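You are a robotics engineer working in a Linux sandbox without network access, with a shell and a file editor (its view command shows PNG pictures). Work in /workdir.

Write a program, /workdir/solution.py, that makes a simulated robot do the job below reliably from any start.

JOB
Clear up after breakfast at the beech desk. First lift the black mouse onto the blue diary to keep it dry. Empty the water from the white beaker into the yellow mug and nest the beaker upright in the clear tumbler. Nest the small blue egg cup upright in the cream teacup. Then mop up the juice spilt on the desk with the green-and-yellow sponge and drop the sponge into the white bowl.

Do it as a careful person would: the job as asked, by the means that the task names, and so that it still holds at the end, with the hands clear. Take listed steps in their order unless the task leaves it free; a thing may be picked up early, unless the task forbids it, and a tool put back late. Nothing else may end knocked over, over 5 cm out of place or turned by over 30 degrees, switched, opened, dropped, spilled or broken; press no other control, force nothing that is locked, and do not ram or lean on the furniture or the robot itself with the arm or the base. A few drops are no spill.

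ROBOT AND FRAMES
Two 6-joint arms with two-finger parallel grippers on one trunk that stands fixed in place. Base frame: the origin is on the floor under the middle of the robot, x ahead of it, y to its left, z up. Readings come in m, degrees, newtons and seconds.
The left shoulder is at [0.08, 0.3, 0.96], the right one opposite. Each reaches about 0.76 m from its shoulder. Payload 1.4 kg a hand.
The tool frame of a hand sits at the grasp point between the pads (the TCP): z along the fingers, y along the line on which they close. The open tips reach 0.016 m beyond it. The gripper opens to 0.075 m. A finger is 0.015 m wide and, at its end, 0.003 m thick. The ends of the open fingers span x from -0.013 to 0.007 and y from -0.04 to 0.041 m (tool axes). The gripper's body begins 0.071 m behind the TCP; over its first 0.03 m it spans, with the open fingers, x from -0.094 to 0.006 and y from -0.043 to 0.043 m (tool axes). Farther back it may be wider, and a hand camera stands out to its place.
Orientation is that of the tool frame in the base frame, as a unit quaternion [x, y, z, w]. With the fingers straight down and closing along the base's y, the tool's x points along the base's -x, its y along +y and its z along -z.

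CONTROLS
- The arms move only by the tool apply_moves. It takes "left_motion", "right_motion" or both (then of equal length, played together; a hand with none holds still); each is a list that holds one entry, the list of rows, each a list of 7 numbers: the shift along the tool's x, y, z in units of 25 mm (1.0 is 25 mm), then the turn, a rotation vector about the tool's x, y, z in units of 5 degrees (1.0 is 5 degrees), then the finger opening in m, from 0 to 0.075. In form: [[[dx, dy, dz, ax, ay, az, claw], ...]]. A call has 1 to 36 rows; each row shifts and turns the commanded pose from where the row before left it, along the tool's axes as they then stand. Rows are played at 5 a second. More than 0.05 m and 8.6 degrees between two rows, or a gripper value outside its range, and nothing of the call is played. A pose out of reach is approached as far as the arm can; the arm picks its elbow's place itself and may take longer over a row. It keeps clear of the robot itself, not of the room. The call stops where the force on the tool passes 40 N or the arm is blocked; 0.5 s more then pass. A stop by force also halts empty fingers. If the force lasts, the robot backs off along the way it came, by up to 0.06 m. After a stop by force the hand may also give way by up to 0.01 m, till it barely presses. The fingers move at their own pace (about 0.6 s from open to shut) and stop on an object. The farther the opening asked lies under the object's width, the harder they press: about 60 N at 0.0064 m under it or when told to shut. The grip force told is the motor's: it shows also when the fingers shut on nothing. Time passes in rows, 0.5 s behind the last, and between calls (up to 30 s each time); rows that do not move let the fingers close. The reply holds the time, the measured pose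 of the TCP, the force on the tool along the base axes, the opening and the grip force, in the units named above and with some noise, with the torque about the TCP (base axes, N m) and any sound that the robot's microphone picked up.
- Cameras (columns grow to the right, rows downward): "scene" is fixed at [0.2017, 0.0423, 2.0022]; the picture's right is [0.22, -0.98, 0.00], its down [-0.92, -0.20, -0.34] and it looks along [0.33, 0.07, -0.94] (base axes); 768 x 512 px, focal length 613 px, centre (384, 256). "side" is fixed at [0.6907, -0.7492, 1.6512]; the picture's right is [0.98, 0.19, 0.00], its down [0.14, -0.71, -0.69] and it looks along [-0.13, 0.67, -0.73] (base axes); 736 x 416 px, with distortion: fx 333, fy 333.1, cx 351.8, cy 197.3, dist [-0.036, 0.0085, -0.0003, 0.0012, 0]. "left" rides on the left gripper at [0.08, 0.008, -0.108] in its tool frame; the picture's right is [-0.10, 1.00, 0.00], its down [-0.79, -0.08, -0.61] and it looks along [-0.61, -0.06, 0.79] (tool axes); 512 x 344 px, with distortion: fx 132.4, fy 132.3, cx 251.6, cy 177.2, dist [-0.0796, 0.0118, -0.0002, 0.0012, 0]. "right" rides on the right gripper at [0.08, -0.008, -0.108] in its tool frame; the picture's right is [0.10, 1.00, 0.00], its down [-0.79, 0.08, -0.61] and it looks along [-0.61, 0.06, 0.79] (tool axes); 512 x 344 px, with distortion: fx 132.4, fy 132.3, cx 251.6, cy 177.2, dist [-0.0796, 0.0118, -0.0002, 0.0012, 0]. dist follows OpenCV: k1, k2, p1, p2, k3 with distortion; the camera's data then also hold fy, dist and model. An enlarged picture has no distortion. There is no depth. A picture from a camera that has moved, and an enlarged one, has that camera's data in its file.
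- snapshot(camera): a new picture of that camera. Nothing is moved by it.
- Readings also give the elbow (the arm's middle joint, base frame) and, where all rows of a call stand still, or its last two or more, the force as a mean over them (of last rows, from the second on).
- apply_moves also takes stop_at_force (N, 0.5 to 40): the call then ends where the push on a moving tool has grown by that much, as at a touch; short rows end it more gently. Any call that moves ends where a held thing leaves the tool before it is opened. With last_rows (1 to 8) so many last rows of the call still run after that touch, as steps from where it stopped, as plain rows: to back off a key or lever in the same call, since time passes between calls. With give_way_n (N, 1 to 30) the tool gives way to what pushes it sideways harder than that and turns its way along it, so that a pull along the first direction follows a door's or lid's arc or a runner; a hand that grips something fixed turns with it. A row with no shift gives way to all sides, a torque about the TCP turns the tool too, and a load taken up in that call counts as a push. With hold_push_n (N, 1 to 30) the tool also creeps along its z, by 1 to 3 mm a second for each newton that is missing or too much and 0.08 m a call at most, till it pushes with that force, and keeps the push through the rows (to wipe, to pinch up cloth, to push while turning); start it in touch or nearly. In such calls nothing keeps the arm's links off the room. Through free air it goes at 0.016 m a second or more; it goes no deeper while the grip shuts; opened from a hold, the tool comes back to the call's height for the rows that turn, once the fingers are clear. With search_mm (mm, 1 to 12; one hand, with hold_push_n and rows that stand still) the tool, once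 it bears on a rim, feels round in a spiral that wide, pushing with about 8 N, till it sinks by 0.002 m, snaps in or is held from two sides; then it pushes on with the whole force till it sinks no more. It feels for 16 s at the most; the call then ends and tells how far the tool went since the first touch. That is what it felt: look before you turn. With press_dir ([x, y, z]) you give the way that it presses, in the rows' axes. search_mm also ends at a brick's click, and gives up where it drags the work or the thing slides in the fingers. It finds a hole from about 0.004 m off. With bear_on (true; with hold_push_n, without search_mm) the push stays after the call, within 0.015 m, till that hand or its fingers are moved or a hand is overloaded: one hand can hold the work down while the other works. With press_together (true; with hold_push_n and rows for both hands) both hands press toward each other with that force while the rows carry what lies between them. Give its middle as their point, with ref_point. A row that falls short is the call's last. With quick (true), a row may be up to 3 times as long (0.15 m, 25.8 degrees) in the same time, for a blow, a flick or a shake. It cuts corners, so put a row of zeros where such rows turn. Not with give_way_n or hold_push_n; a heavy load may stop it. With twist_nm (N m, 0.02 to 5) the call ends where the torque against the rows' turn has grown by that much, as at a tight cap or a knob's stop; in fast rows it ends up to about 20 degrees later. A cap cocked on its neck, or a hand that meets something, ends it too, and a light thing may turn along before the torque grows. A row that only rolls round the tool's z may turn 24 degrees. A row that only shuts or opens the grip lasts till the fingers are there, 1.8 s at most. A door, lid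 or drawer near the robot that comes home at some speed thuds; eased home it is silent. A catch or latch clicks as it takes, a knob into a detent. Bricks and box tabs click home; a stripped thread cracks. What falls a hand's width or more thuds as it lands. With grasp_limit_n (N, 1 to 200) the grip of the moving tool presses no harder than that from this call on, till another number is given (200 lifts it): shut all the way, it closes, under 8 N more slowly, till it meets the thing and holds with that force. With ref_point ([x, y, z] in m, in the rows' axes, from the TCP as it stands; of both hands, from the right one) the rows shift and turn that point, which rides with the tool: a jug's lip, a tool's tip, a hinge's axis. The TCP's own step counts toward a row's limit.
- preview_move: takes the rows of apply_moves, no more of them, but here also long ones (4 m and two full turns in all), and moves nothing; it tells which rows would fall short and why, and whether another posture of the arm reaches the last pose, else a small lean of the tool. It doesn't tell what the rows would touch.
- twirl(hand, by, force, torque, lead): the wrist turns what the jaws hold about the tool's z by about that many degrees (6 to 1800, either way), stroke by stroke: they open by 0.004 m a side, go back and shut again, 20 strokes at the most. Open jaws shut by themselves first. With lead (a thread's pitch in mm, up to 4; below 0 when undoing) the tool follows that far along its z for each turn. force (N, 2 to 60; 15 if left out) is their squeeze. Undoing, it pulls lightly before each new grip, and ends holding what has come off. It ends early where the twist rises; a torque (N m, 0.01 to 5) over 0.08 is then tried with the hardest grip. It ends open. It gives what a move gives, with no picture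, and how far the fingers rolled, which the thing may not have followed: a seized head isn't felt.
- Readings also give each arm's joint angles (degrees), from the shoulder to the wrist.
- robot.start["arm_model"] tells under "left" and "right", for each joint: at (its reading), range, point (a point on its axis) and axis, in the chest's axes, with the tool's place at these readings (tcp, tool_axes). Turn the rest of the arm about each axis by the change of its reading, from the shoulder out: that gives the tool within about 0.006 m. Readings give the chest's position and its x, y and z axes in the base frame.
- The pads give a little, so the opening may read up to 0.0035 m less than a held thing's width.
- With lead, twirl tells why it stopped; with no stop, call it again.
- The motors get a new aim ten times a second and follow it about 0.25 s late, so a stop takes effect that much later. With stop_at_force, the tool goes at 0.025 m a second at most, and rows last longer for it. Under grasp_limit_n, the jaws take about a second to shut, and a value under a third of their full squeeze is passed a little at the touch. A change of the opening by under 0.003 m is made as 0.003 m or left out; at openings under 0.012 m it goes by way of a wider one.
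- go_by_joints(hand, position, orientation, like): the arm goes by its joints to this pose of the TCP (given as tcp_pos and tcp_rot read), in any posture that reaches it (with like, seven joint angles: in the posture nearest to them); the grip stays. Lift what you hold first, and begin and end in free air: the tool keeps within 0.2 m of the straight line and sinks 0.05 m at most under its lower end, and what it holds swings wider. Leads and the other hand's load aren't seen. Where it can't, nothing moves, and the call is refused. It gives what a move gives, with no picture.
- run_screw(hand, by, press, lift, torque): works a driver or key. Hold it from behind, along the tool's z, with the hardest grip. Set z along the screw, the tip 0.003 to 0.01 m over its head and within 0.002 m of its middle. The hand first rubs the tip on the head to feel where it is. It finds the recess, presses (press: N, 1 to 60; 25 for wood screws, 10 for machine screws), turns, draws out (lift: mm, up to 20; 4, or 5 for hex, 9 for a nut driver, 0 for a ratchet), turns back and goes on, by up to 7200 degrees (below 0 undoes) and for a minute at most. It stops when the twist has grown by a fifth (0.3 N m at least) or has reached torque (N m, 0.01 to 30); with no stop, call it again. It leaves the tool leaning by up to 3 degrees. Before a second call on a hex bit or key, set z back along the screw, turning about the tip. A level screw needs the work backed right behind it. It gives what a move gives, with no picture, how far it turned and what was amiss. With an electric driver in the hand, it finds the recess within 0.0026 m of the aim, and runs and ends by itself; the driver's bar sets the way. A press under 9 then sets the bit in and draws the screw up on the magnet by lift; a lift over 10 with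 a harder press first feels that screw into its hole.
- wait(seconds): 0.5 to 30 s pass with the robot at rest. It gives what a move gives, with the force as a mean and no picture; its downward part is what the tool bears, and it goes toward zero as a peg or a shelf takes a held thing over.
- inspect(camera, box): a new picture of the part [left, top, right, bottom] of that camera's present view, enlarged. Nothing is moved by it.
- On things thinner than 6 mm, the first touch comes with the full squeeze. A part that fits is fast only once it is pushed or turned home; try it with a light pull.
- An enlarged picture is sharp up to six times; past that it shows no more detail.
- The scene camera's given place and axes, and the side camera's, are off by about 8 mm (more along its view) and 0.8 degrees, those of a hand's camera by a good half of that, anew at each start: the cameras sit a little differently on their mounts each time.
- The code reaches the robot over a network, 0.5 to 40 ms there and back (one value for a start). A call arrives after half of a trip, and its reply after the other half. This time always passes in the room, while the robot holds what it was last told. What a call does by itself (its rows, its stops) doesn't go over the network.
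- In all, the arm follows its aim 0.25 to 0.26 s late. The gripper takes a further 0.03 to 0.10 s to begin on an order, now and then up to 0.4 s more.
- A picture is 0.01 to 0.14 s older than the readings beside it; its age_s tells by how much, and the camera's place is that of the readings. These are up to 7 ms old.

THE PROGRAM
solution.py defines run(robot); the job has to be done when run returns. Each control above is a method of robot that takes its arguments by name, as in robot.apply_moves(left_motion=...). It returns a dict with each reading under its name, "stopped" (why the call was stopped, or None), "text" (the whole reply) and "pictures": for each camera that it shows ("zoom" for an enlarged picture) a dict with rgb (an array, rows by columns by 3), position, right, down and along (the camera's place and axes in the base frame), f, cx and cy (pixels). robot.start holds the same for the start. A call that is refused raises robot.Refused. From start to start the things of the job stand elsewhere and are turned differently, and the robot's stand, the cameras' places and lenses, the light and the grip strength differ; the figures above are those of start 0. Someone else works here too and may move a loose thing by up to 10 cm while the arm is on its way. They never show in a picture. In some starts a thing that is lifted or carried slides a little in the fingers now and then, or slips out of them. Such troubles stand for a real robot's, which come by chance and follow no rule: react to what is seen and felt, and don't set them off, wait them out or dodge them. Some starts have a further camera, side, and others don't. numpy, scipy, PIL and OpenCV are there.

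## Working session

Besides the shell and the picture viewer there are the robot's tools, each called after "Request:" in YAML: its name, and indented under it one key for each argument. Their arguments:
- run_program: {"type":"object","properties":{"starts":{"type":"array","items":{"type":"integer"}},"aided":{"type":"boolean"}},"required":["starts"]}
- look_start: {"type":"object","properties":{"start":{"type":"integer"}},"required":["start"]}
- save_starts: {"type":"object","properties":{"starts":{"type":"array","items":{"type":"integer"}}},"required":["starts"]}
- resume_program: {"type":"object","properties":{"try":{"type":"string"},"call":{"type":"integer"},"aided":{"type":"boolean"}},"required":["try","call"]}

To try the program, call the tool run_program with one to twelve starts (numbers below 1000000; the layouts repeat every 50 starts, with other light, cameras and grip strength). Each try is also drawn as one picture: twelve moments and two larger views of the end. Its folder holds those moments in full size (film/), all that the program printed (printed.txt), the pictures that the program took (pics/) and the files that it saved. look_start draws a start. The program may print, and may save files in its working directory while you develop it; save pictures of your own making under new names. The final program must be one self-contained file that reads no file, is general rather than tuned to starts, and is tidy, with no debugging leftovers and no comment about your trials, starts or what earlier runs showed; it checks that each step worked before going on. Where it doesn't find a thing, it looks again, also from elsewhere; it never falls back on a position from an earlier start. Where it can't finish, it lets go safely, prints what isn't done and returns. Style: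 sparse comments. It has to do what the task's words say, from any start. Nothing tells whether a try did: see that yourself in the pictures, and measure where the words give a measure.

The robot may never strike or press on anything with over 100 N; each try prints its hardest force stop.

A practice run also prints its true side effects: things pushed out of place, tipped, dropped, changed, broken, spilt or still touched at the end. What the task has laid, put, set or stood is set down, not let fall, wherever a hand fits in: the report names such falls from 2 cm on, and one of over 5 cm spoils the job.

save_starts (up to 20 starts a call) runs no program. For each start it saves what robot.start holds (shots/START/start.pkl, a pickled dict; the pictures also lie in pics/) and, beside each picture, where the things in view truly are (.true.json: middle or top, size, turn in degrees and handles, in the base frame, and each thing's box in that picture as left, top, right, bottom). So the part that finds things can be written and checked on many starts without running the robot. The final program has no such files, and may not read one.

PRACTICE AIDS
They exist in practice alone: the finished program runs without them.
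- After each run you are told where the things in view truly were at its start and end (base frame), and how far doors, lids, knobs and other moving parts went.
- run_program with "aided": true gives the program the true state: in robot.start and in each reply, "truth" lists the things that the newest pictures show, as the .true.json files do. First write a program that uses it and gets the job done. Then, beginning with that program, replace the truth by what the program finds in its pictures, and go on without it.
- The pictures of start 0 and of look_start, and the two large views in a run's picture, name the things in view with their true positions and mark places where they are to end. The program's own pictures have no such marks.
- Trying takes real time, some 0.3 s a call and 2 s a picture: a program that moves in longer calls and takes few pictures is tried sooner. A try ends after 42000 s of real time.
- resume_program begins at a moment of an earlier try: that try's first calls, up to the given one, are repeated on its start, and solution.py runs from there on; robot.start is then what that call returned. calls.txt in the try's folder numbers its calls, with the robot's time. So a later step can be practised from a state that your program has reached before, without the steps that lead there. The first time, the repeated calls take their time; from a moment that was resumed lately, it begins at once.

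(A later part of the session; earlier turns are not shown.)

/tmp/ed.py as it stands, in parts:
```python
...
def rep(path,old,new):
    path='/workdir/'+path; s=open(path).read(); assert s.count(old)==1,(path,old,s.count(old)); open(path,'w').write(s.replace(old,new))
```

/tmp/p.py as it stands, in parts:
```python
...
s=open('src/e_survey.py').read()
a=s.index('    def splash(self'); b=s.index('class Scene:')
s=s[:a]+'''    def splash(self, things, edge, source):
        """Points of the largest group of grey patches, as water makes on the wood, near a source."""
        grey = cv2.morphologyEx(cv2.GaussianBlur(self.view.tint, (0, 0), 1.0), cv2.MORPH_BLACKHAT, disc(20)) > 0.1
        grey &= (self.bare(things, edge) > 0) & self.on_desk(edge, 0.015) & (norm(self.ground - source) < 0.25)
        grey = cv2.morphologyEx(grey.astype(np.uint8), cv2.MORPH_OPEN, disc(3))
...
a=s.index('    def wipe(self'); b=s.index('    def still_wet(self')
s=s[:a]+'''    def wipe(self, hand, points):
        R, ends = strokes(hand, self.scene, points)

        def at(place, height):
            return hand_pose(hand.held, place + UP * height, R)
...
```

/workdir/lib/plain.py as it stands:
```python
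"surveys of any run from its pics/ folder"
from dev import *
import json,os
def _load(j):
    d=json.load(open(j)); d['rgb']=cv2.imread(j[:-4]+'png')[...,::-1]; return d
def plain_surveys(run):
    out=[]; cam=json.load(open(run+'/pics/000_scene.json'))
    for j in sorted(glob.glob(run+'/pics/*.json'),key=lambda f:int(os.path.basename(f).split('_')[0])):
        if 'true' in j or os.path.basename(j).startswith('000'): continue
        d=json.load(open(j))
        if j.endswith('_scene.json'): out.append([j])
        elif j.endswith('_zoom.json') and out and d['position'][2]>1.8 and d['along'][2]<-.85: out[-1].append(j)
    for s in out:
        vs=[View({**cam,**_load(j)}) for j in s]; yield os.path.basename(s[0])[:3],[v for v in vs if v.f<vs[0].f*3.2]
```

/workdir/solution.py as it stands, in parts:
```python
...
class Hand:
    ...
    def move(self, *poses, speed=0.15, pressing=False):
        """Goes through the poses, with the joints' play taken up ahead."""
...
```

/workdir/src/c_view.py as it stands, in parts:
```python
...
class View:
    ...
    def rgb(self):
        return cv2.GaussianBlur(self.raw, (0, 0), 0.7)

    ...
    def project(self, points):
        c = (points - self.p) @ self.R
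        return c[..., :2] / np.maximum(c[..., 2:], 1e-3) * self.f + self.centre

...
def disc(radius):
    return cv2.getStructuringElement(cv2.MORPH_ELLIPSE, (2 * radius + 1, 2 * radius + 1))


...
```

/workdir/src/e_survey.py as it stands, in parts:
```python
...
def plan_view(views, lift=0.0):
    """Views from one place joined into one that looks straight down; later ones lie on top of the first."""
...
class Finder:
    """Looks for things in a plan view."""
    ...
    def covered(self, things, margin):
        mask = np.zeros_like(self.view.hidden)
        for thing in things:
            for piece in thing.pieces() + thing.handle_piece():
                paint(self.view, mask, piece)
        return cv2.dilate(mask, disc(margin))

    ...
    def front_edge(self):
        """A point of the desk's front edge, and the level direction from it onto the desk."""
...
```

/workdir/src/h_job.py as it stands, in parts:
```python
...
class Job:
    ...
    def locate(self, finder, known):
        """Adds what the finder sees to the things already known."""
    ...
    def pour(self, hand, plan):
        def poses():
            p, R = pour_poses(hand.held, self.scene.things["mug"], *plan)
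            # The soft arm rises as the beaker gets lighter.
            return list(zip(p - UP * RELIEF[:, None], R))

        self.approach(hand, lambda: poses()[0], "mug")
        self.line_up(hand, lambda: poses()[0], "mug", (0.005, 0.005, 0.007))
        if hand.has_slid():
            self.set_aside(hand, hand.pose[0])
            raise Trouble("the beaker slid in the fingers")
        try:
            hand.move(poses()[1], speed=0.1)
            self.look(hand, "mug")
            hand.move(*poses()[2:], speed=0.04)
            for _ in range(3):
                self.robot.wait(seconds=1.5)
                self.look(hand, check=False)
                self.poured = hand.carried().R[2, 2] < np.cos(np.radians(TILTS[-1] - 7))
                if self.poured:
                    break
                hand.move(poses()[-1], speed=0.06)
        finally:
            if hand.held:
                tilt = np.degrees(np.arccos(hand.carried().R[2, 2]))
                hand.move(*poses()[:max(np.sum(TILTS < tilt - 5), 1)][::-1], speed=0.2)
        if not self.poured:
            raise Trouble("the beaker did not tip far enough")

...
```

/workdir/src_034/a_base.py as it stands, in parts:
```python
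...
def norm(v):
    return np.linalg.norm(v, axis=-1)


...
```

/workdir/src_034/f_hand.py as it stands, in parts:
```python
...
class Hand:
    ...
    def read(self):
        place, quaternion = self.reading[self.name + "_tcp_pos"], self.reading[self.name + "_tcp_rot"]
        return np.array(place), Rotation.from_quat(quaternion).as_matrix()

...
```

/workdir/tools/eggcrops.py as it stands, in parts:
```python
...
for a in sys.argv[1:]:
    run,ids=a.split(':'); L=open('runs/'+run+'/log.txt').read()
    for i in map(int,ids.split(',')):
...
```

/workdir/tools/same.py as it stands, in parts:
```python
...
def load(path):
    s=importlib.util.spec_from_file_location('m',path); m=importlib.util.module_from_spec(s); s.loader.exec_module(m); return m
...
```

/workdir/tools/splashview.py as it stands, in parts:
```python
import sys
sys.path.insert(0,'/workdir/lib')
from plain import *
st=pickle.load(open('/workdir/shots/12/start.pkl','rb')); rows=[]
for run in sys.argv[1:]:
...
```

View /workdir/view/a.png

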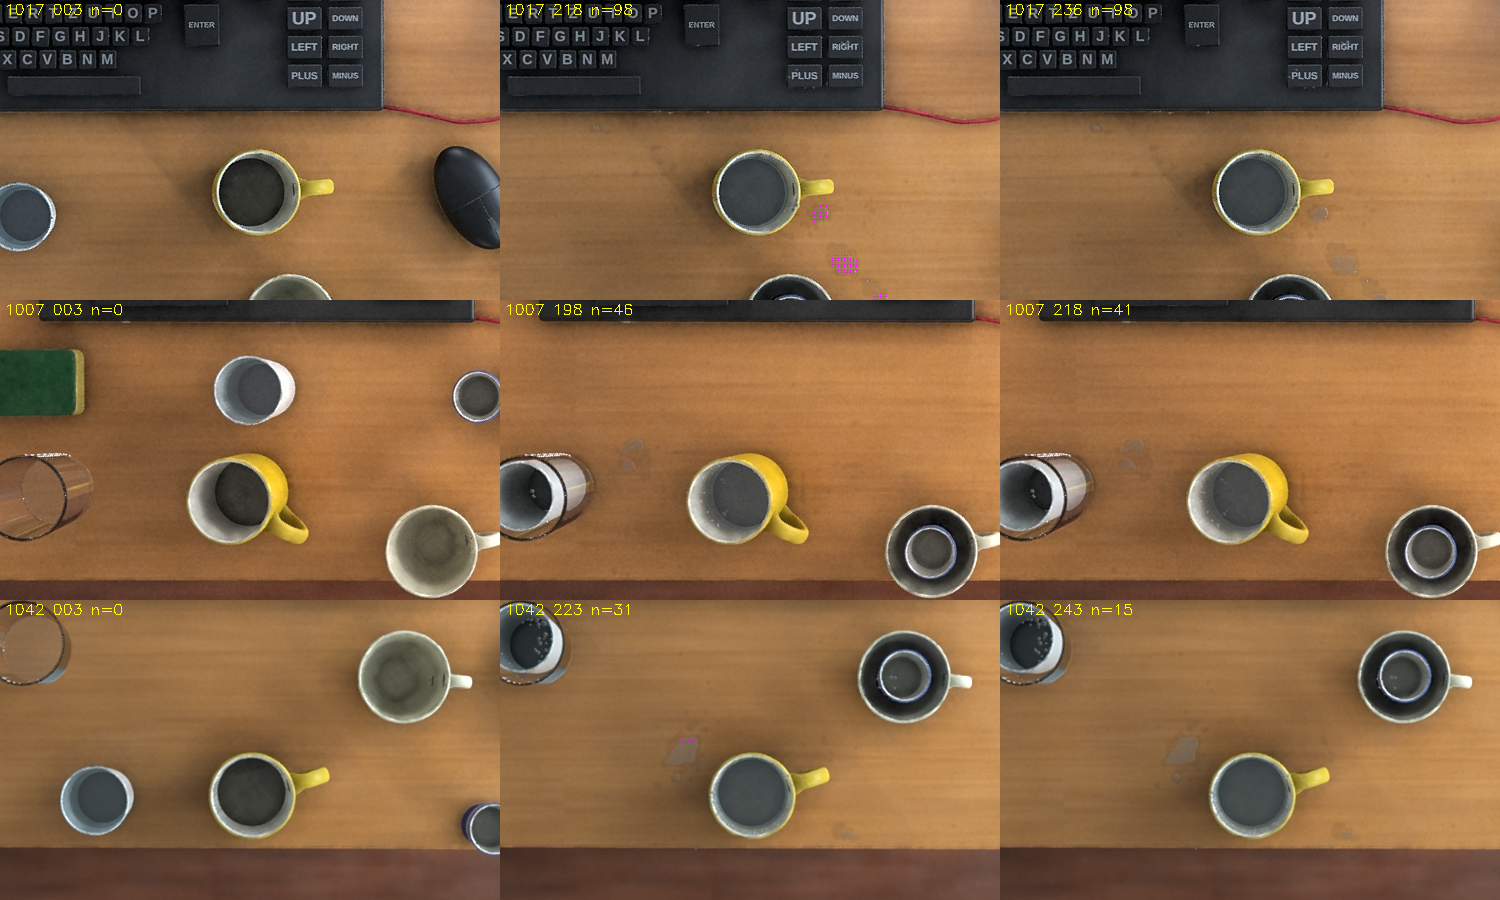

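```bash
cd /workdir; for s in 1017 1042 1007; do echo == $s; grep -n "wait" runs/034_start$s/calls.txt; done; ls runs/034_start1017/film; sed -n 55,95p runs/034_start1017/calls.txt | tr '\n' ';'; echo; ls runs/034_start1017/pics | grep png | tr '\n' ' '; cat exp/e7.py; cat lib/tail.py; ls exp
```

```text
== 1017
72:72 103.8 s wait
== 1042
89:89 125.7 s wait
== 1007
74:74 103.9 s wait
00_0s.png
01_26s.png
02_44s.png
03_64s.png
04_96s.png
05_115s.png
06_138s.png
07_164s.png
08_207s.png
09_252s.png
10_271s.png
11_298s.png
55 69.2 s inspect;56 70.2 s apply_moves;57 71.6 s apply_moves;58 73.8 s apply_moves;59 73.8 s inspect;60 79.6 s apply_moves;61 79.6 s inspect;62 82.5 s apply_moves;63 82.6 s inspect;64 84.3 s apply_moves;65 84.3 s inspect;66 85.6 s apply_moves;67 85.7 s inspect;68 87.8 s apply_moves;69 87.8 s inspect;70 95.8 s apply_moves;71 101.7 s apply_moves;72 103.8 s wait;73 103.8 s inspect;74 108.0 s apply_moves;75 114.9 s apply_moves;76 115.0 s inspect;77 116.3 s apply_moves;78 116.3 s inspect;79 118.6 s apply_moves;80 118.6 s inspect;81 120.3 s apply_moves;82 121.3 s apply_moves;83 122.4 s apply_moves;84 124.4 s apply_moves;85 127.4 s apply_moves;86 127.5 s snapshot;87 127.5 s inspect;88 127.6 s inspect;89 127.6 s inspect;90 127.7 s inspect;91 127.7 s inspect;92 133.5 s apply_moves;93 133.6 s inspect;94 134.9 s apply_moves;95 134.9 s inspect;
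000_left.png 000_right.png 000_scene.png 000_side.png 003_scene.png 004_zoom.png 005_zoom.png 006_zoom.png 007_zoom.png 008_zoom.png 011_zoom.png 013_zoom.png 017_zoom.png 019_zoom.png 023_zoom.png 026_zoom.png 028_zoom.png 030_zoom.png 035_zoom.png 038_zoom.png 040_zoom.png 042_zoom.png 050_scene.png 051_zoom.png 052_zoom.png 053_zoom.png 054_zoom.png 055_zoom.png 058_zoom.png 060_zoom.png 062_zoom.png 065_zoom.png 069_zoom.png 072_zoom.png 074_zoom.png 076_zoom.png 079_zoom.png 081_zoom.png 087_zoom.png 092_zoom.png 094_zoom.png 096_zoom.png 103_scene.png 104_zoom.png 105_zoom.png 106_zoom.png 107_zoom.png 108_zoom.png 110_zoom.png 113_zoom.png 115_scene.png 116_zoom.png 117_zoom.png 118_zoom.png 119_zoom.png 120_zoom.png 123_zoom.png 125_zoom.png 127_zoom.png 129_zoom.png 134_zoom.png 136_zoom.png 138_zoom.png 141_zoom.png 143_zoom.png 150_scene.png 151_zoom.png 152_zoom.png 153_zoom.png 154_zoom.png 155_zoom.png 158_zoom.png 160_zoom.png 162_zoom.png 168_scene.png 169_zoom.png 170_zoom.png 171_zoom.png 172_zoom.png 173_zoom.png 175_zoom.png 177_zoom.png 180_zoom.png 182_zoom.png 186_zoom.png 189_zoom.png 191_zoom.png 198_zoom.png 205_scene.png 206_zoom.png 207_zoom.png 208_zoom.png 209_zoom.png 210_zoom.png 211_zoom.png 212_scene.png 213_zoom.png 214_zoom.png 215_zoom.png 216_zoom.png 217_zoom.png 218_scene.png 219_zoom.png 220_zoom.png 221_zoom.png 222_zoom.png 223_zoom.png 225_zoom.png 227_zoom.png 229_zoom.png 236_scene.png 237_zoom.png 238_zoom.png 239_zoom.png 240_zoom.png 241_zoom.png def main(job):
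    n=[0]; nd=Job.nudge
    def nudge(j,hand,name,opening,poses):
        n[0]+=1
        if n[0]>8: raise Hopeless('enough')
        t=j.scene.things[name]; log('plan nudge',len(poses),'from',poses[0][0]*1000,'to',poses[-1][0]*1000,hpb(poses[0][1]),hpb(poses[-1][1]))
        rise=Hand.rise
        def r(h,*a,**k):
            film(j,'n%d'%n[0],t.p,0.13); Hand.rise=rise; return rise(h,*a,**k)
        Hand.rise=r
        try: return nd(j,hand,name,opening,poses)
        finally: Hand.rise=rise
    Job.nudge=nudge
    ez=Job.easiest
    def easiest(j,scene,name,*a,**k):
        r=ez(j,scene,name,*a,**k); log('easiest',name,'%.1f'%r[0],'grip' if r[1] else 'nudge',r[3].name); return r
    Job.easiest=easiest
    po=Job.pour
    def pour(j,hand,plan): log('pour plan',plan); return po(j,hand,plan)
    Job.pour=pour
    job.run()


# ===== dev harness =====
import pickle, time, traceback, sys, os
np.set_printoptions(precision=1,suppress=True,linewidth=200)
_L=open('log.txt','w'); _N=[0]; _T=[0.]
def log(*a): print('%6.1f'%_T[0],*a,file=_L,flush=True)
def hpb(R):
    h=np.degrees(np.arctan2(-R[0,1],R[1,1])); L=about(2,-h)@R@DOWN; return np.array([h,np.degrees(np.arctan2(-L[0,2],L[0,0])),np.degrees(np.arcsin(R[2,1]))])
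def _draw(view,things):
    img=np.clip(view.rgb*1.3,0,255).astype(np.uint8)[...,::-1].copy(); img[view.hidden>.5,0]=np.minimum(img[view.hidden>.5,0].astype(int)+40,255)
    for t in things:
        P=tumbler_lines(view,t)[0] if t.name=='tumbler' else outline(view,t)[0]
        for u in view.project(P): cv2.circle(img,tuple(np.round(u*4).astype(int)),3,(255,0,255),-1,shift=2)
    return img
_ag=agreement; _last=[]
def agreement(view,things,only=None):
    r=_ag(view,things,only)
    if only is None and view.size[0]<900: _last.append((_draw(view,things),r))
    return r
def _wrap(cls,name,before=None,after=None):
    f=getattr(cls,name)
    def g(self,*a,**k):
        st=before(self,*a,**k) if before else None
        try: r=f(self,*a,**k); return r
        finally:
            if after: after(self,st,*a,**k)
    setattr(cls,name,g)
def _lb(job,hand,focus=None,*a,**k): _last.clear(); return hand.pose,(job.scene.things[focus].p if focus in job.scene.things else None),hand.held
def _la(job,st,hand,focus=None,*a,**k):
    _N[0]+=1; (p0,R0),f0,h0=st; p,R=hand.pose
    if _last: cv2.imwrite('look%03d.jpg'%_N[0],np.minimum(_last[0][0],_last[-1][0])//2+np.maximum(_last[0][0],_last[-1][0])//2 if len(_last)>1 else _last[0][0])
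    s='look%03d %s d%s r%s'%(_N[0],hand.name[0],(p-p0)*1000,np.degrees(turn_of(R@R0.T)))
    if f0 is not None and focus in job.scene.things: s+=' f%s'%((job.scene.things[focus].p-f0)[:2]*1000)
    if h0 is not None and hand.held: 
        o=lambda h:h.p-h.R[:,2]*(h.p@h.R[:,2]); s+=' held%s%s w%.1f'%(-(hand.held.R.T@hand.held.p)*1000,np.degrees(turn_of(hand.held.R@h0.R.T)),hand.width*1000)
    log(s,' '.join('%s:%.2f/%d'%(n[:3],a,b) for _,r in _last for n,(a,b) in r.items() if b>15))
_wrap(Job,'look',_lb,_la)
def _ma(hand,st,*poses,**k):
    p,R=hand.pose; log('  move',hand.name[0],len(poses),poses[-1][0]*1000,hpb(poses[-1][1]),'err',(p-poses[-1][0])*1000,'%.1f'%np.degrees(norm(turn_of(R.T@poses[-1][1]))),'F',np.array(hand.reading[hand.name+'_contact_force']))
_wrap(Hand,'move',None,_ma)
_wrap(Hand,'grip',None,lambda h,st,o,*a,**k:log('  grip',h.name[0],'%.1f -> %.1f F %.1f'%(o*1000,h.width*1000,h.reading[h.name+'_gripper_force'])))
def _sa(job,st):
    _N[0]+=1; sc=job.scene
    if sc.view is None: return
    im=_draw(sc.view,list(sc.things.values()))
    if job.wet is not None:
        for u in sc.view.project(job.wet): im[int(round(u[1])),int(round(u[0]))]=(255,255,0)
    cv2.imwrite('survey%03d.jpg'%_N[0],im)
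    log('survey%03d'%_N[0],list(sc.hosts),'wet',None if job.wet is None else len(job.wet),'missing',[n for n in NAMES if n not in sc.things],' '.join('%s(%.0f,%.0f%s)'%(n[:3],*t.p[:2]*1000,'' if n in CUPS else ',%.0f'%t.yaw) for n,t in sc.things.items()))
_wrap(Job,'survey',None,_sa)
for _n in ('nudge','grasp','put','pour','mop','set_aside','wipe'): _wrap(Job,_n,lambda j,h,*a,_n=_n,**k:log('==',_n,h.name,a[0] if a and isinstance(a[0],str) else getattr(a[0],'name','') if a else ''))
_wrap(Job,'recover',lambda j:isinstance(sys.exc_info()[1],Trouble) or log('!! Error',traceback.format_exc()))
_ti=Trouble.__init__
def _tinit(self,*a): log('!! Trouble',*a); _ti(self,*a)
Trouble.__init__=_tinit
class Spy:
    def __init__(s,r): s.r=r; s.start=r.start; s.Refused=r.Refused; s.pics=[]; s.moves=[]; s.cost={}
    def __getattr__(s,n):
        f=getattr(s.r,n)
        def g(**k):
            t0=time.time(); r=f(**k); c=s.cost.setdefault(n+k.get('camera','')[:1],[0,0]); c[0]+=1; c[1]+=int(time.time()-t0+.5)
            if n not in('inspect','preview_move'): s.moves.append((n,k,{a:b for a,b in r.items() if a not in('pictures','truth')}))
            _T[0]=r.get('time',_T[0]) or _T[0]
            if n in('inspect','snapshot'): s.pics.append((_T[0],_N[0]+1,k,r['pictures'],r.get('truth')))
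            for key in r:
                if 'sound' in key and r[key]: log('SOUND',r[key])
            return r
        return g
def film(job,tag,hand=None,half=0.13,cams=('side','scene')):
    "outside views of the hand"
    p=hand.pose[0] if hand is not None and not isinstance(hand,np.ndarray) else hand
    for c in cams:
        if c in job.robot.start['pictures']:
            v=View(job.robot.start['pictures'][c]); u=v.project(p); d=half*v.f/v.depth(p)
            box=np.clip(np.r_[u-d,u+d],0,np.r_[v.size,v.size]-1)
            try: cv2.imwrite('film_%s_%s.jpg'%(tag,c),job.zoom(c,box)['rgb'][...,::-1])
            except Exception as e: log('film',e)
EXTRA
def run(robot):
    spy=Spy(robot); t0=time.time()
    try: main(Job(spy))
    except Exception: log(traceback.format_exc()); print(traceback.format_exc()[-600:])
    finally: pickle.dump([p for p in spy.pics if p[2]['camera']!='side'],open('pics.pkl','wb')); pickle.dump((spy.moves,{a:b for a,b in robot.start.items() if a!='pictures'}),open('moves.pkl','wb')); log(spy.cost); print('sim %.0f real %.0f'%(_T[0],time.time()-t0))
e1.py
e10.py
e11.py
e12.py
e2.py
e3.py
e4.py
e5.py
e6.py
e7.py
e8.py
e9.py
pour_t.py
solution_029.py
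solution_034.py
```

View /workdir/runs/034_start1017/film.png

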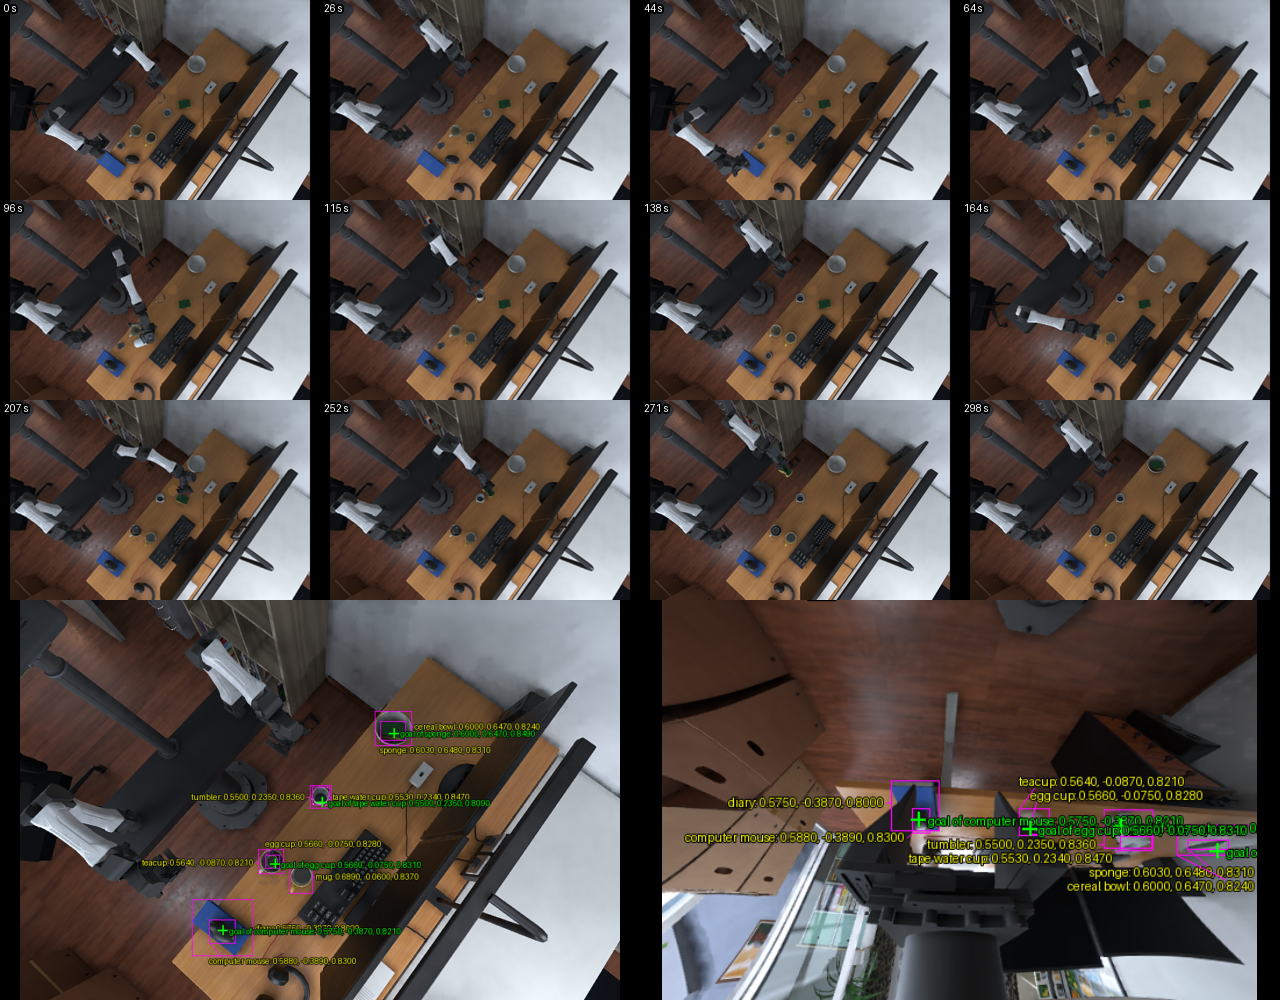

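```bash
cd /workdir; cat > tools/pourpics.py <<'EOF'
import sys,glob,os,json,cv2,numpy as np
rows=[]
for run in sys.argv[1:]:
    calls=[l.split() for l in open(run+'/calls.txt')]
    w=next(i for i,c in enumerate(calls) if c[3]=='wait')
    k=sum(c[3] in('inspect','snapshot') for c in calls[:w])
    fs=sorted([f for f in glob.glob(run+'/pics/*.png') if not os.path.basename(f).startswith('000')],key=lambda f:int(os.path.basename(f).split('_')[0]))
    ims=[cv2.imread(f) for f in fs[k-1:k+1]]; im=np.clip(np.hstack([cv2.resize(i,(384,258)) for i in ims])*1.3,0,255).astype(np.uint8)
    cv2.putText(im,run[5:],(4,14),0,.5,(0,255,255),1); rows.append(im)
if len(rows)%2: rows.append(rows[0]*0)
cv2.imwrite('/workdir/view/a.png',np.vstack([np.hstack(rows[i:i+2]) for i in range(0,len(rows),2)]))
EOF
python3 tools/pourpics.py runs/034_start10{17,07,42,22,02,12,27,47}
```

```text
(no output)
```

View /workdir/view/a.png

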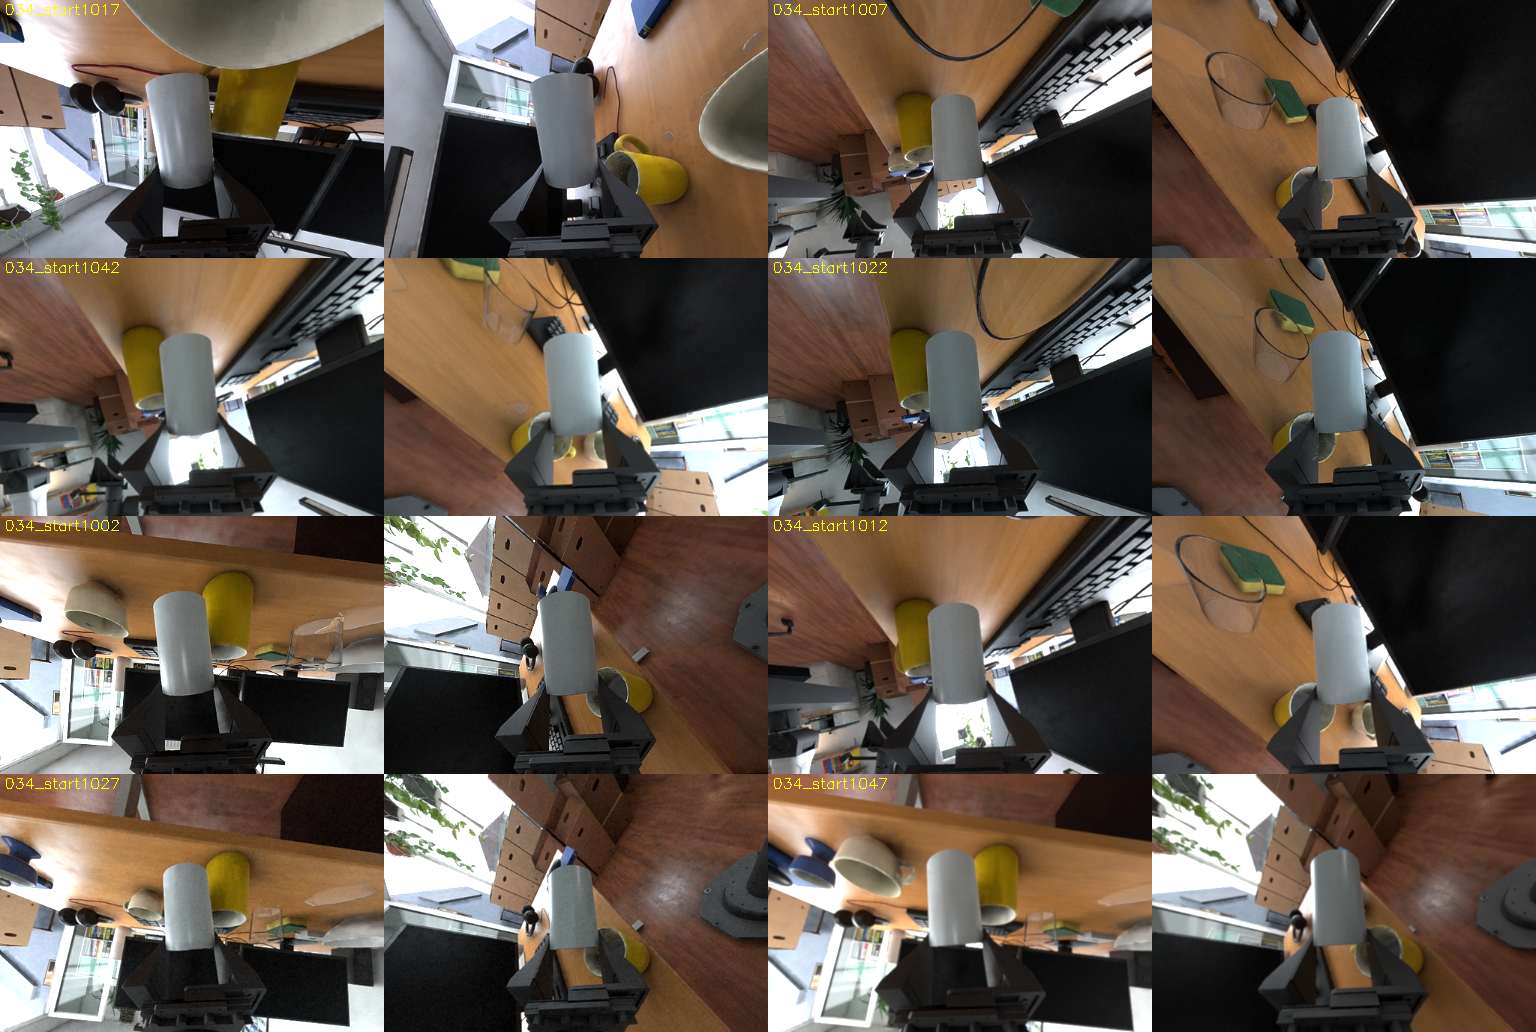

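```bash
cd /workdir; grep -l "pour plan" runs/*/log.txt | wc -l; grep "pour plan" runs/*/log.txt | sed 's/np.float64//g; s/runs\///; s/\/log.txt//' | cut -c1-150 | head -80; head -40 exp/pour_t.py
```

```text
73
008_start12:  55.0 pour plan 0.6592554360791922 ((70.0), np.int64(60), array([0., 0., 0., 0., 0., 0., 0., 0.]))
008_start3:  54.5 pour plan 0.38947748274283484 ((50.0), np.int64(60), array([0., 0., 0., 0., 0., 0., 0., 0.]))
008_start9:  81.9 pour plan 0.3027 ((30.0), np.int64(60), array([0., 0., 0., 0., 0., 0., 0., 0.]))
017_start1:  96.5 pour plan ((60.0), (60.0), array([0., 0., 0., 0., 0., 0., 0., 0.]))
017_start10: 120.3 pour plan ((240.0), (-75.0), array([0., 0., 0., 0., 0., 0., 0., 0.]))
017_start17:  74.8 pour plan ((60.0), (67.5), array([0., 0., 0., 0., 0., 0., 0., 0.]))
017_start2: 136.2 pour plan ((50.0), (45.0), array([0., 0., 0., 0., 0., 0., 0., 0.]))
017_start23: 139.1 pour plan ((60.0), (60.0), array([0., 0., 0., 0., 0., 0., 0., 0.]))
017_start23: 164.9 pour plan ((60.0), (60.0), array([0., 0., 0., 0., 0., 0., 0., 0.]))
017_start39:  99.7 pour plan ((100.0), (67.5), array([0., 0., 0., 0., 0., 0., 0., 0.]))
017_start4:  76.2 pour plan ((300.0), (-45.0), array([0., 0., 0., 0., 0., 0., 0., 0.]))
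017_start7:  73.1 pour plan ((250.0), (-45.0), array([0., 0., 0., 0., 0., 0., 0., 0.]))
018_start1:  36.8 pour plan ((60.0), (60.0), array([0., 0., 0., 0., 0., 0., 0., 0.]))
018_start10:  99.3 pour plan ((240.0), (-67.5), array([0., 0., 0., 0., 0., 0., 0., 0.]))
018_start17:  38.8 pour plan ((60.0), (67.5), array([0., 0., 0., 0., 0., 0., 0., 0.]))
018_start31:  59.9 pour plan ((250.0), (-60.0), array([0., 0., 0., 0., 0., 0., 0., 0.]))
018_start39:  40.5 pour plan ((100.0), (67.5), array([0., 0., 0., 0., 0., 0., 0., 0.]))
018_start39:  97.1 pour plan ((100.0), (67.5), array([0., 0., 0., 0., 0., 0., 0., 0.]))
018_start7:  39.6 pour plan ((250.0), (-45.0), array([0., 0., 0., 0., 0., 0., 0., 0.]))
020_start0:  69.6 pour plan ((240.0), (-45.0), array([0., 0., 0., 0., 0., 0., 0., 0.]))
020_start14:  91.9 pour plan ((60.0), (45.0), array([0., 0., 0., 0., 0., 0., 0., 0.]))
020_start15:  93.7 pour plan ((50.0), (60.0), array([0., 0., 0., 0., 0., 0., 0., 0.]))
020_start18:  86.8 pour plan ((60.0), (60.0), array([0., 0., 0., 0., 0., 0., 0., 0.]))
020_start22:  88.1 pour plan ((250.0), (-45.0), array([0., 0., 0., 0., 0., 0., 0., 0.]))
020_start24:  69.7 pour plan ((240.0), (-60.0), array([0., 0., 0., 0., 0., 0., 0., 0.]))
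020_start26:  88.7 pour plan ((240.0), (-52.5), array([0., 0., 0., 0., 0., 0., 0., 0.]))
020_start6:  67.4 pour plan ((300.0), (-45.0), array([0., 0., 0., 0., 0., 0., 0., 0.]))
021_start58:  69.4 pour plan ((240.0), (-45.0), array([0., 0., 0., 0., 0., 0., 0., 0.]))
021_start61:  97.2 pour plan ((240.0), (-45.0), array([0., 0., 0., 0., 0., 0., 0., 0.]))
021_start63:  70.3 pour plan ((60.0), (60.0), array([0., 0., 0., 0., 0., 0., 0., 0.]))
021_start66:  72.2 pour plan ((50.0), (45.0), array([0., 0., 0., 0., 0., 0., 0., 0.]))
021_start69:  68.1 pour plan ((70.0), (45.0), array([0., 0., 0., 0., 0., 0., 0., 0.]))
021_start70:  70.8 pour plan ((250.0), (-45.0), array([0., 0., 0., 0., 0., 0., 0., 0.]))
021_start71:  68.0 pour plan ((240.0), (-45.0), array([0., 0., 0., 0., 0., 0., 0., 0.]))
021_start75: 130.8 pour plan ((60.0), (52.5), array([0., 0., 0., 0., 0., 0., 0., 0.]))
022_start127:  67.9 pour plan ((50.0), (45.0), array([0., 0., 0., 0., 0., 0., 0., 0.]))
022_start128:  68.2 pour plan ((50.0), (45.0), array([0., 0., 0., 0., 0., 0., 0., 0.]))
022_start129:  69.2 pour plan ((70.0), (45.0), array([0., 0., 0., 0., 0., 0., 0., 0.]))
022_start130:  89.0 pour plan ((320.0), (-45.0), array([0., 0., 0., 0., 0., 0., 0., 0.]))
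022_start131:  93.2 pour plan ((250.0), (-60.0), array([0., 0., 0., 0., 0., 0., 0., 0.]))
022_start132:  68.2 pour plan ((60.0), (45.0), array([0., 0., 0., 0., 0., 0., 0., 0.]))
022_start132:  91.3 pour plan ((60.0), (45.0), array([0., 0., 0., 0., 0., 0., 0., 0.]))
022_start133:  69.9 pour plan ((230.0), (-45.0), array([0., 0., 0., 0., 0., 0., 0., 0.]))
022_start134:  70.1 pour plan ((50.0), (52.5), array([0., 0., 0., 0., 0., 0., 0., 0.]))
024_start133:  71.4 pour plan ((230.0), (-45.0), array([0., 0., 0., 0., 0., 0., 0., 0.]))
024_start35: 105.5 pour plan ((80.0), (45.0), array([0., 0., 0., 0., 0., 0., 0., 0.]))
024_start37:  95.5 pour plan ((130.0), (52.5), array([0., 0., 0., 0., 0., 0., 0., 0.]))
024_start38:  69.7 pour plan ((240.0), (-45.0), array([0., 0., 0., 0., 0., 0., 0., 0.]))
024_start55:  69.8 pour plan ((60.0), (45.0), array([0., 0., 0., 0., 0., 0., 0., 0.]))
024_start59:  94.0 pour plan ((300.0), (-45.0), array([0., 0., 0., 0., 0., 0., 0., 0.]))
024_start62:  71.8 pour plan ((240.0), (-45.0), array([0., 0., 0., 0., 0., 0., 0., 0.]))
024_start62:  98.2 pour plan ((240.0), (-45.0), array([0., 0., 0., 0., 0., 0., 0., 0.]))
024_start86:  69.2 pour plan ((50.0), (45.0), array([0., 0., 0., 0., 0., 0., 0., 0.]))
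025_start0:  67.2 pour plan ((240.0), (-45.0), array([0., 0., 0., 0., 0., 0., 0., 0.]))
025_start10: 125.6 pour plan ((100.0), (60.0), array([0., 0., 0., 0., 0., 0., 0., 0.]))
025_start131:  90.9 pour plan ((250.0), (-60.0), array([0., 0., 0., 0., 0., 0., 0., 0.]))
025_start131: 114.5 pour plan ((250.0), (-67.5), array([0., 0., 0., 0., 0., 0., 0., 0.]))
025_start134:  67.5 pour plan ((50.0), (52.5), array([0., 0., 0., 0., 0., 0., 0., 0.]))
025_start61:  91.0 pour plan ((240.0), (-45.0), array([0., 0., 0., 0., 0., 0., 0., 0.]))
025_start62:  70.0 pour plan ((240.0), (-45.0), array([0., 0., 0., 0., 0., 0., 0., 0.]))
025_start66:  71.0 pour plan ((50.0), (45.0), array([0., 0., 0., 0., 0., 0., 0., 0.]))
025_start71:  78.2 pour plan ((50.0), (45.0), array([0., 0., 0., 0., 0., 0., 0., 0.]))
026_start101: 124.0 pour plan ((60.0), (60.0), array([0., 0., 0., 0., 0., 0., 0., 0.]))
026_start102: 174.4 pour plan ((60.0), (45.0), array([0., 0., 0., 0., 0., 0., 0., 0.]))
026_start103: 104.0 pour plan ((300.0), (-45.0), array([0., 0., 0., 0., 0., 0., 0., 0.]))
026_start104:  76.7 pour plan ((300.0), (-45.0), array([0., 0., 0., 0., 0., 0., 0., 0.]))
026_start107: 106.7 pour plan ((250.0), (-45.0), array([0., 0., 0., 0., 0., 0., 0., 0.]))
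026_start117: 106.4 pour plan ((60.0), (67.5), array([0., 0., 0., 0., 0., 0., 0., 0.]))
026_start123: 167.6 pour plan ((60.0), (60.0), array([0., 0., 0., 0., 0., 0., 0., 0.]))
026_start139: 106.8 pour plan ((100.0), (67.5), array([0., 0., 0., 0., 0., 0., 0., 0.]))
028_start107:  72.1 pour plan ((250.0), (-45.0), array([0., 0., 0., 0., 0., 0., 0., 0.]))
028_start151:  93.9 pour plan ((60.0), (60.0), array([0., 0., 0., 0., 0., 0., 0., 0.]))
028_start158:  68.1 pour plan ((240.0), (-45.0), array([0., 0., 0., 0., 0., 0., 0., 0.]))
028_start164:  92.5 pour plan ((60.0), (45.0), array([0., 0., 0., 0., 0., 0., 0., 0.]))
028_start168:  88.9 pour plan ((60.0), (60.0), array([0., 0., 0., 0., 0., 0., 0., 0.]))
028_start174:  71.8 pour plan ((240.0), (-67.5), array([0., 0., 0., 0., 0., 0., 0., 0.]))
028_start182:  69.0 pour plan ((60.0), (45.0), array([0., 0., 0., 0., 0., 0., 0., 0.]))
028_start62:  68.9 pour plan ((240.0), (-45.0), array([0., 0., 0., 0., 0., 0., 0., 0.]))
class Done(Exception): pass
def main(job):
    global LIP_SHORT,LIP_HIGH
    VARIANT
    mv=Hand.move
    def move(h,*poses,**k):
        if k.get('speed')==0.075 and len(poses)==6: k['speed']=speed
        mv(h,*poses,**k)
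    Hand.move=move
    job.survey(); m=job.need('mug').p; film(job,'before',m,0.16,('scene',))
    po=Job.pour
    def pour(j,hand,plan):
        log('pour plan',plan); print('toward %.0f lip %.0f pitch %.0f'%(plan[0],plan[1],hpb(hand.pose[1])[1]),hand.name)
        po(j,hand,plan); j.park(hand); film(job,'after',m,0.16,('scene',)); film(job,'fill',m+UP*0.05,0.06,('scene',)); raise Done
    Job.pour=pour
    try: job.step('beaker')
    except Done: pass
```

```bash
cd /workdir; cat > tools/splashstat.py <<'EOF'
import sys,re
sys.path.insert(0,'/workdir/lib')
from plain import *
st=pickle.load(open('/workdir/shots/12/start.pkl','rb'))
for run in sys.argv[1:]:
    try:
        calls=[l.split() for l in open(run+'/calls.txt')]
        w=max(i for i,c in enumerate(calls) if c[3]=='wait'); k=sum(c[3]=='snapshot' for c in calls[:w])
        S=plain_surveys(run); first=next(S)[1]; after=next(itertools.islice(S,k-1,None))[1]
        J=Job(types.SimpleNamespace(start=st)); F0=Finder(plan_view(first)); F1=Finder(plan_view(after))
        T0=J.locate(F0,{}); T1=J.locate(F1,{}); e=F0.front_edge()
        bare=F0.bare(list(T0.values()),e)*cv2.erode((F1.covered(list(T1.values()),6)<.5).astype(np.uint8),disc(1))*(norm(F1.ground-T1['mug'].p)<.25)*(F1.view.rgb.max(-1)>50)
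        d=cv2.GaussianBlur(F0.view.tint-F1.view.tint,(0,0),1.0); d-=cv2.medianBlur(np.clip(d*200+128,0,255).astype(np.uint8),91)/200-.64
        m=cv2.morphologyEx(((d>.07)&(bare>0)).astype(np.uint8),cv2.MORPH_OPEN,disc(2))
        plan=re.findall(r'pour plan \(np.float64\((.*?)\), np.float64\((.*?)\)',open(run+'/log.txt').read())[-1] if os.path.exists(run+'/log.txt') else ('?','?')
        u=F1.view.project(T1['mug'].p).astype(int); img=np.clip(F1.view.raw*1.25,0,255).astype(np.uint8)[...,::-1]
        img=cv2.copyMakeBorder(img,300,300,300,300,0)[u[1]+300-110:u[1]+300+110,u[0]+300-150:u[0]+300+150].copy()
        txt='%s t%s l%s %.1f'%(run[5:].replace('start',''),plan[0][:-2],plan[1],m.sum()/100); cv2.putText(img,txt,(4,14),0,.5,(0,255,255),1)
        cv2.imwrite('/tmp/sp/%06d_%s.png'%(m.sum(),run[5:]),img); print(txt,'mug',T1['mug'].p[:2],flush=True)
    except Exception as x: print(run,'ERR',repr(x)[:80],flush=True)
EOF
mkdir -p /tmp/sp; export OMP_NUM_THREADS=1; (timeout 570 python3 tools/splashstat.py runs/02{0,1,2,4}_* > /tmp/s1.txt 2>&1 &  timeout 570 python3 tools/splashstat.py runs/02{6,8,9}_* runs/034_* > /tmp/s2.txt 2>&1; wait); cat /tmp/s1.txt /tmp/s2.txt | sort -k4 -n -r | cut -c1-60 | paste - - 
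```

```text
024_62 t240 l-45.0 17.4 mug [ 0.511 -0.025]	021_75 t60 l52.5 11.0 mug [ 0.61  -0.044]
029_45 t l? 10.7 mug [ 0.628 -0.109]	034_1017 t l? 10.4 mug [ 0.676 -0.04 ]
029_41 t l? 10.4 mug [ 0.532 -0.029]	034_1042 t l? 9.8 mug [ 0.561 -0.021]
029_48 t l? 7.2 mug [0.539 0.115]	024_35 t80 l45.0 7.2 mug [0.522 0.138]
026_101 t60 l60.0 6.7 mug [0.675 0.043]	022_134 t50 l52.5 6.5 mug [ 0.601 -0.018]
020_24 t240 l-60.0 5.6 mug [ 0.64  -0.056]	021_66 t50 l45.0 5.5 mug [ 0.528 -0.04 ]
028_168 t60 l60.0 5.2 mug [ 0.632 -0.025]	021_61 t240 l-45.0 5.2 mug [ 0.505 -0.026]
020_26 t240 l-52.5 4.8 mug [ 0.598 -0.014]	022_131 t250 l-60.0 4.7 mug [0.669 0.001]
029_43 t l? 4.6 mug [0.66  0.013]	034_1007 t l? 4.5 mug [0.555 0.058]
028_164 t60 l45.0 4.2 mug [0.566 0.081]	026_117 t60 l67.5 4.0 mug [ 0.69  -0.042]
028_182 t60 l45.0 3.3 mug [0.575 0.052]	020_0 t240 l-45.0 3.3 mug [ 0.565 -0.003]
021_58 t240 l-45.0 3.0 mug [0.532 0.085]	029_49 t l? 2.9 mug [ 0.685 -0.06 ]
028_174 t240 l-67.5 2.9 mug [ 0.653 -0.035]	026_107 t250 l-45.0 2.8 mug [0.541 0.036]
028_62 t240 l-45.0 2.7 mug [ 0.511 -0.025]	021_71 t240 l-45.0 2.7 mug [ 0.537 -0.021]
024_59 t300 l-45.0 2.5 mug [ 0.545 -0.086]	020_15 t50 l60.0 2.4 mug [ 0.608 -0.092]
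026_102 t60 l45.0 2.3 mug [0.538 0.069]	020_18 t60 l60.0 2.3 mug [ 0.629 -0.024]
028_107 t250 l-45.0 2.2 mug [0.541 0.036]	020_14 t60 l45.0 2.2 mug [0.535 0.093]
028_151 t60 l60.0 2.0 mug [0.671 0.041]	026_139 t100 l67.5 1.9 mug [ 0.693 -0.099]
029_47 t l? 1.7 mug [0.552 0.015]	026_104 t300 l-45.0 1.7 mug [ 0.624 -0.047]
026_103 t300 l-45.0 1.7 mug [ 0.596 -0.073]	026_123 t60 l60.0 1.3 mug [0.656 0.031]
021_63 t60 l60.0 1.3 mug [ 0.627 -0.016]	024_55 t60 l45.0 1.0 mug [0.548 0.034]
024_86 t50 l45.0 0.8 mug [ 0.509 -0.099]	022_130 t320 l-45.0 0.7 mug [0.516 0.087]
024_38 t240 l-45.0 0.5 mug [0.538 0.003]	024_133 t230 l-45.0 0.5 mug [ 0.496 -0.013]
034_1022 t l? 0.4 mug [0.524 0.003]	022_132 t60 l45.0 0.4 mug [0.591 0.064]
034_1002 t l? 0.2 mug [0.536 0.045]	029_46 t l? 0.2 mug [0.531 0.087]
028_158 t240 l-45.0 0.2 mug [0.557 0.09 ]	022_128 t50 l45.0 0.2 mug [0.509 0.017]
034_1047 t l? 0.0 mug [0.535 0.045]	034_1037 t l? 0.0 mug [0.57  0.114]
034_1032 t l? 0.0 mug [0.588 0.049]	034_1027 t l? 0.0 mug [0.504 0.126]
034_1012 t l? 0.0 mug [ 0.533 -0.032]	029_44 t l? 0.0 mug [0.596 0.002]
029_42 t l? 0.0 mug [ 0.561 -0.005]	029_40 t l? 0.0 mug [ 0.593 -0.065]
024_37 t130 l52.5 0.0 mug [0.576 0.107]	022_133 t230 l-45.0 0.0 mug [ 0.497 -0.013]
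022_129 t70 l45.0 0.0 mug [0.53  0.081]	022_127 t50 l45.0 0.0 mug [0.502 0.125]
021_70 t250 l-45.0 0.0 mug [0.511 0.02 ]	021_69 t70 l45.0 0.0 mug [0.48  0.122]
020_6 t300 l-45.0 0.0 mug [0.537 0.035]	020_22 t250 l-45.0 0.0 mug [0.543 0.01 ]
```

```bash
cd /workdir; python3 - <<'EOF'
import cv2,glob,numpy as np
fs=sorted(glob.glob('/tmp/sp/*.png'))[::-1][:25]; ims=[cv2.imread(f) for f in fs]
cv2.imwrite('view/a.png',np.vstack([np.hstack(ims[i:i+5]) for i in range(0,25,5)]))
EOF
```

```text
(no output)
```

View /workdir/view/a.png

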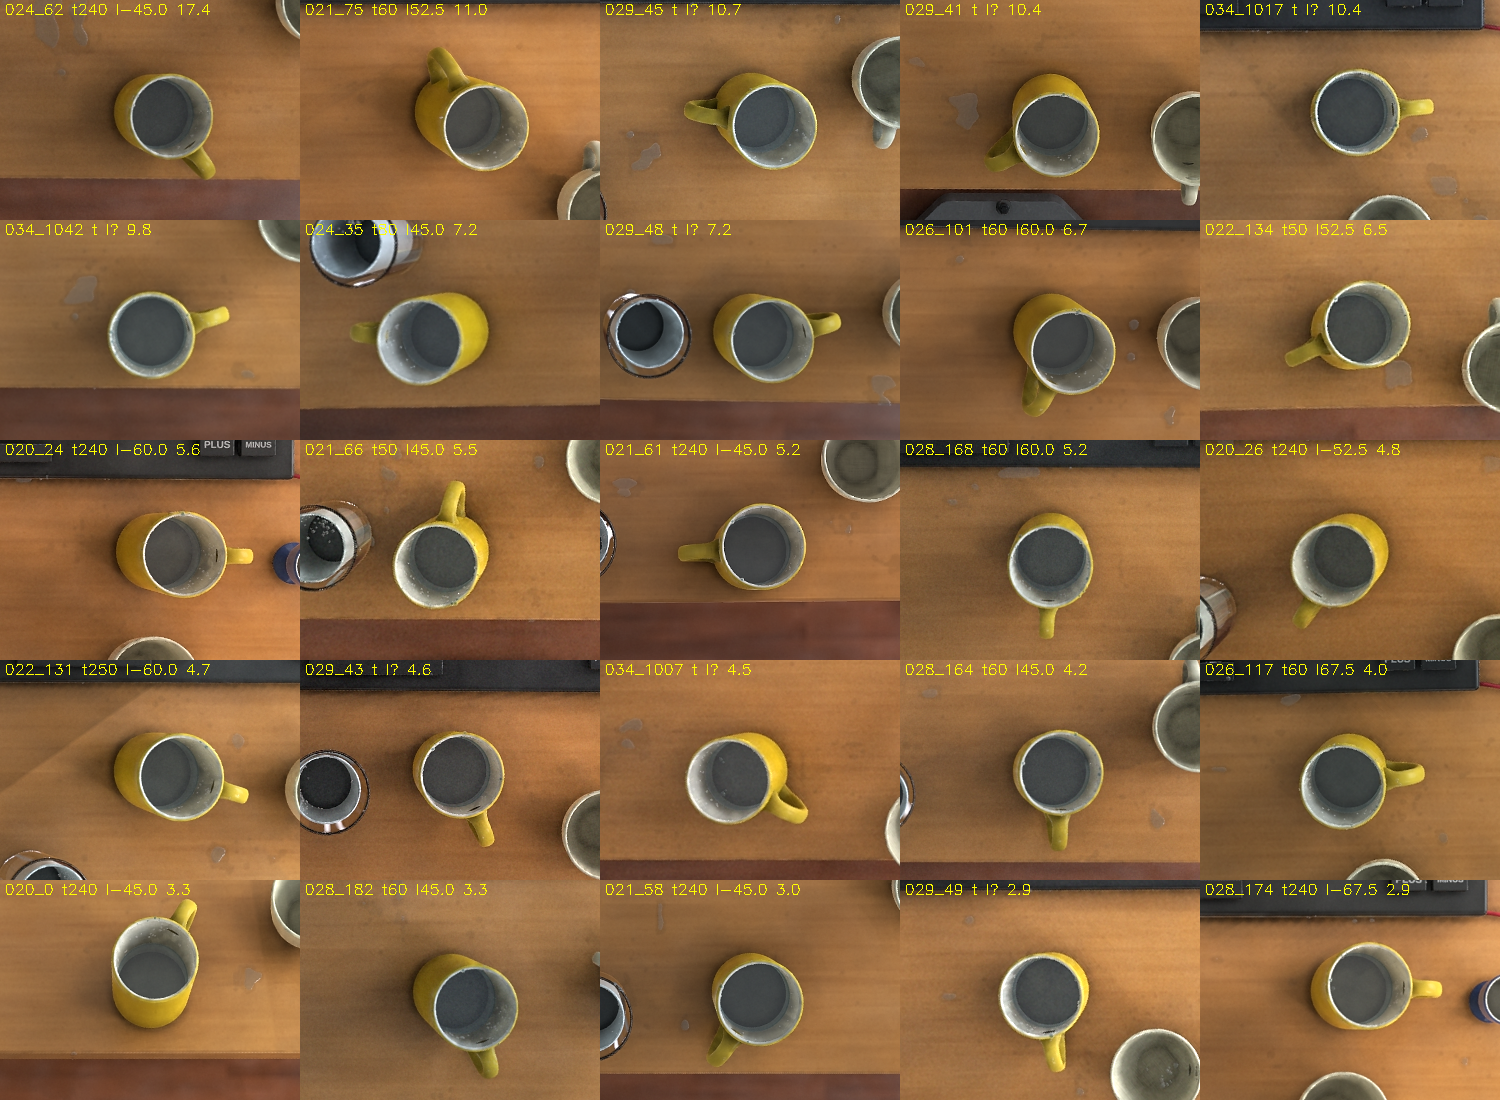

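```bash
cd /workdir; python3 - <<'EOF'
import sys; sys.path.insert(0,'/workdir/lib')
from ed import *
rep('src/h_job.py','hand.move(*poses()[2:], speed=0.04)','hand.move(*poses()[2:], speed=0.025)')
EOF
python3 build.py; rm -rf src_035; cp -r src src_035; cp solution.py exp/solution_035.py; python3 -m pyflakes solution.py 2>&1 | head; awk 'length>120' solution.py | wc -l
```

```text
python3.13: No module named pyflakes
0
```

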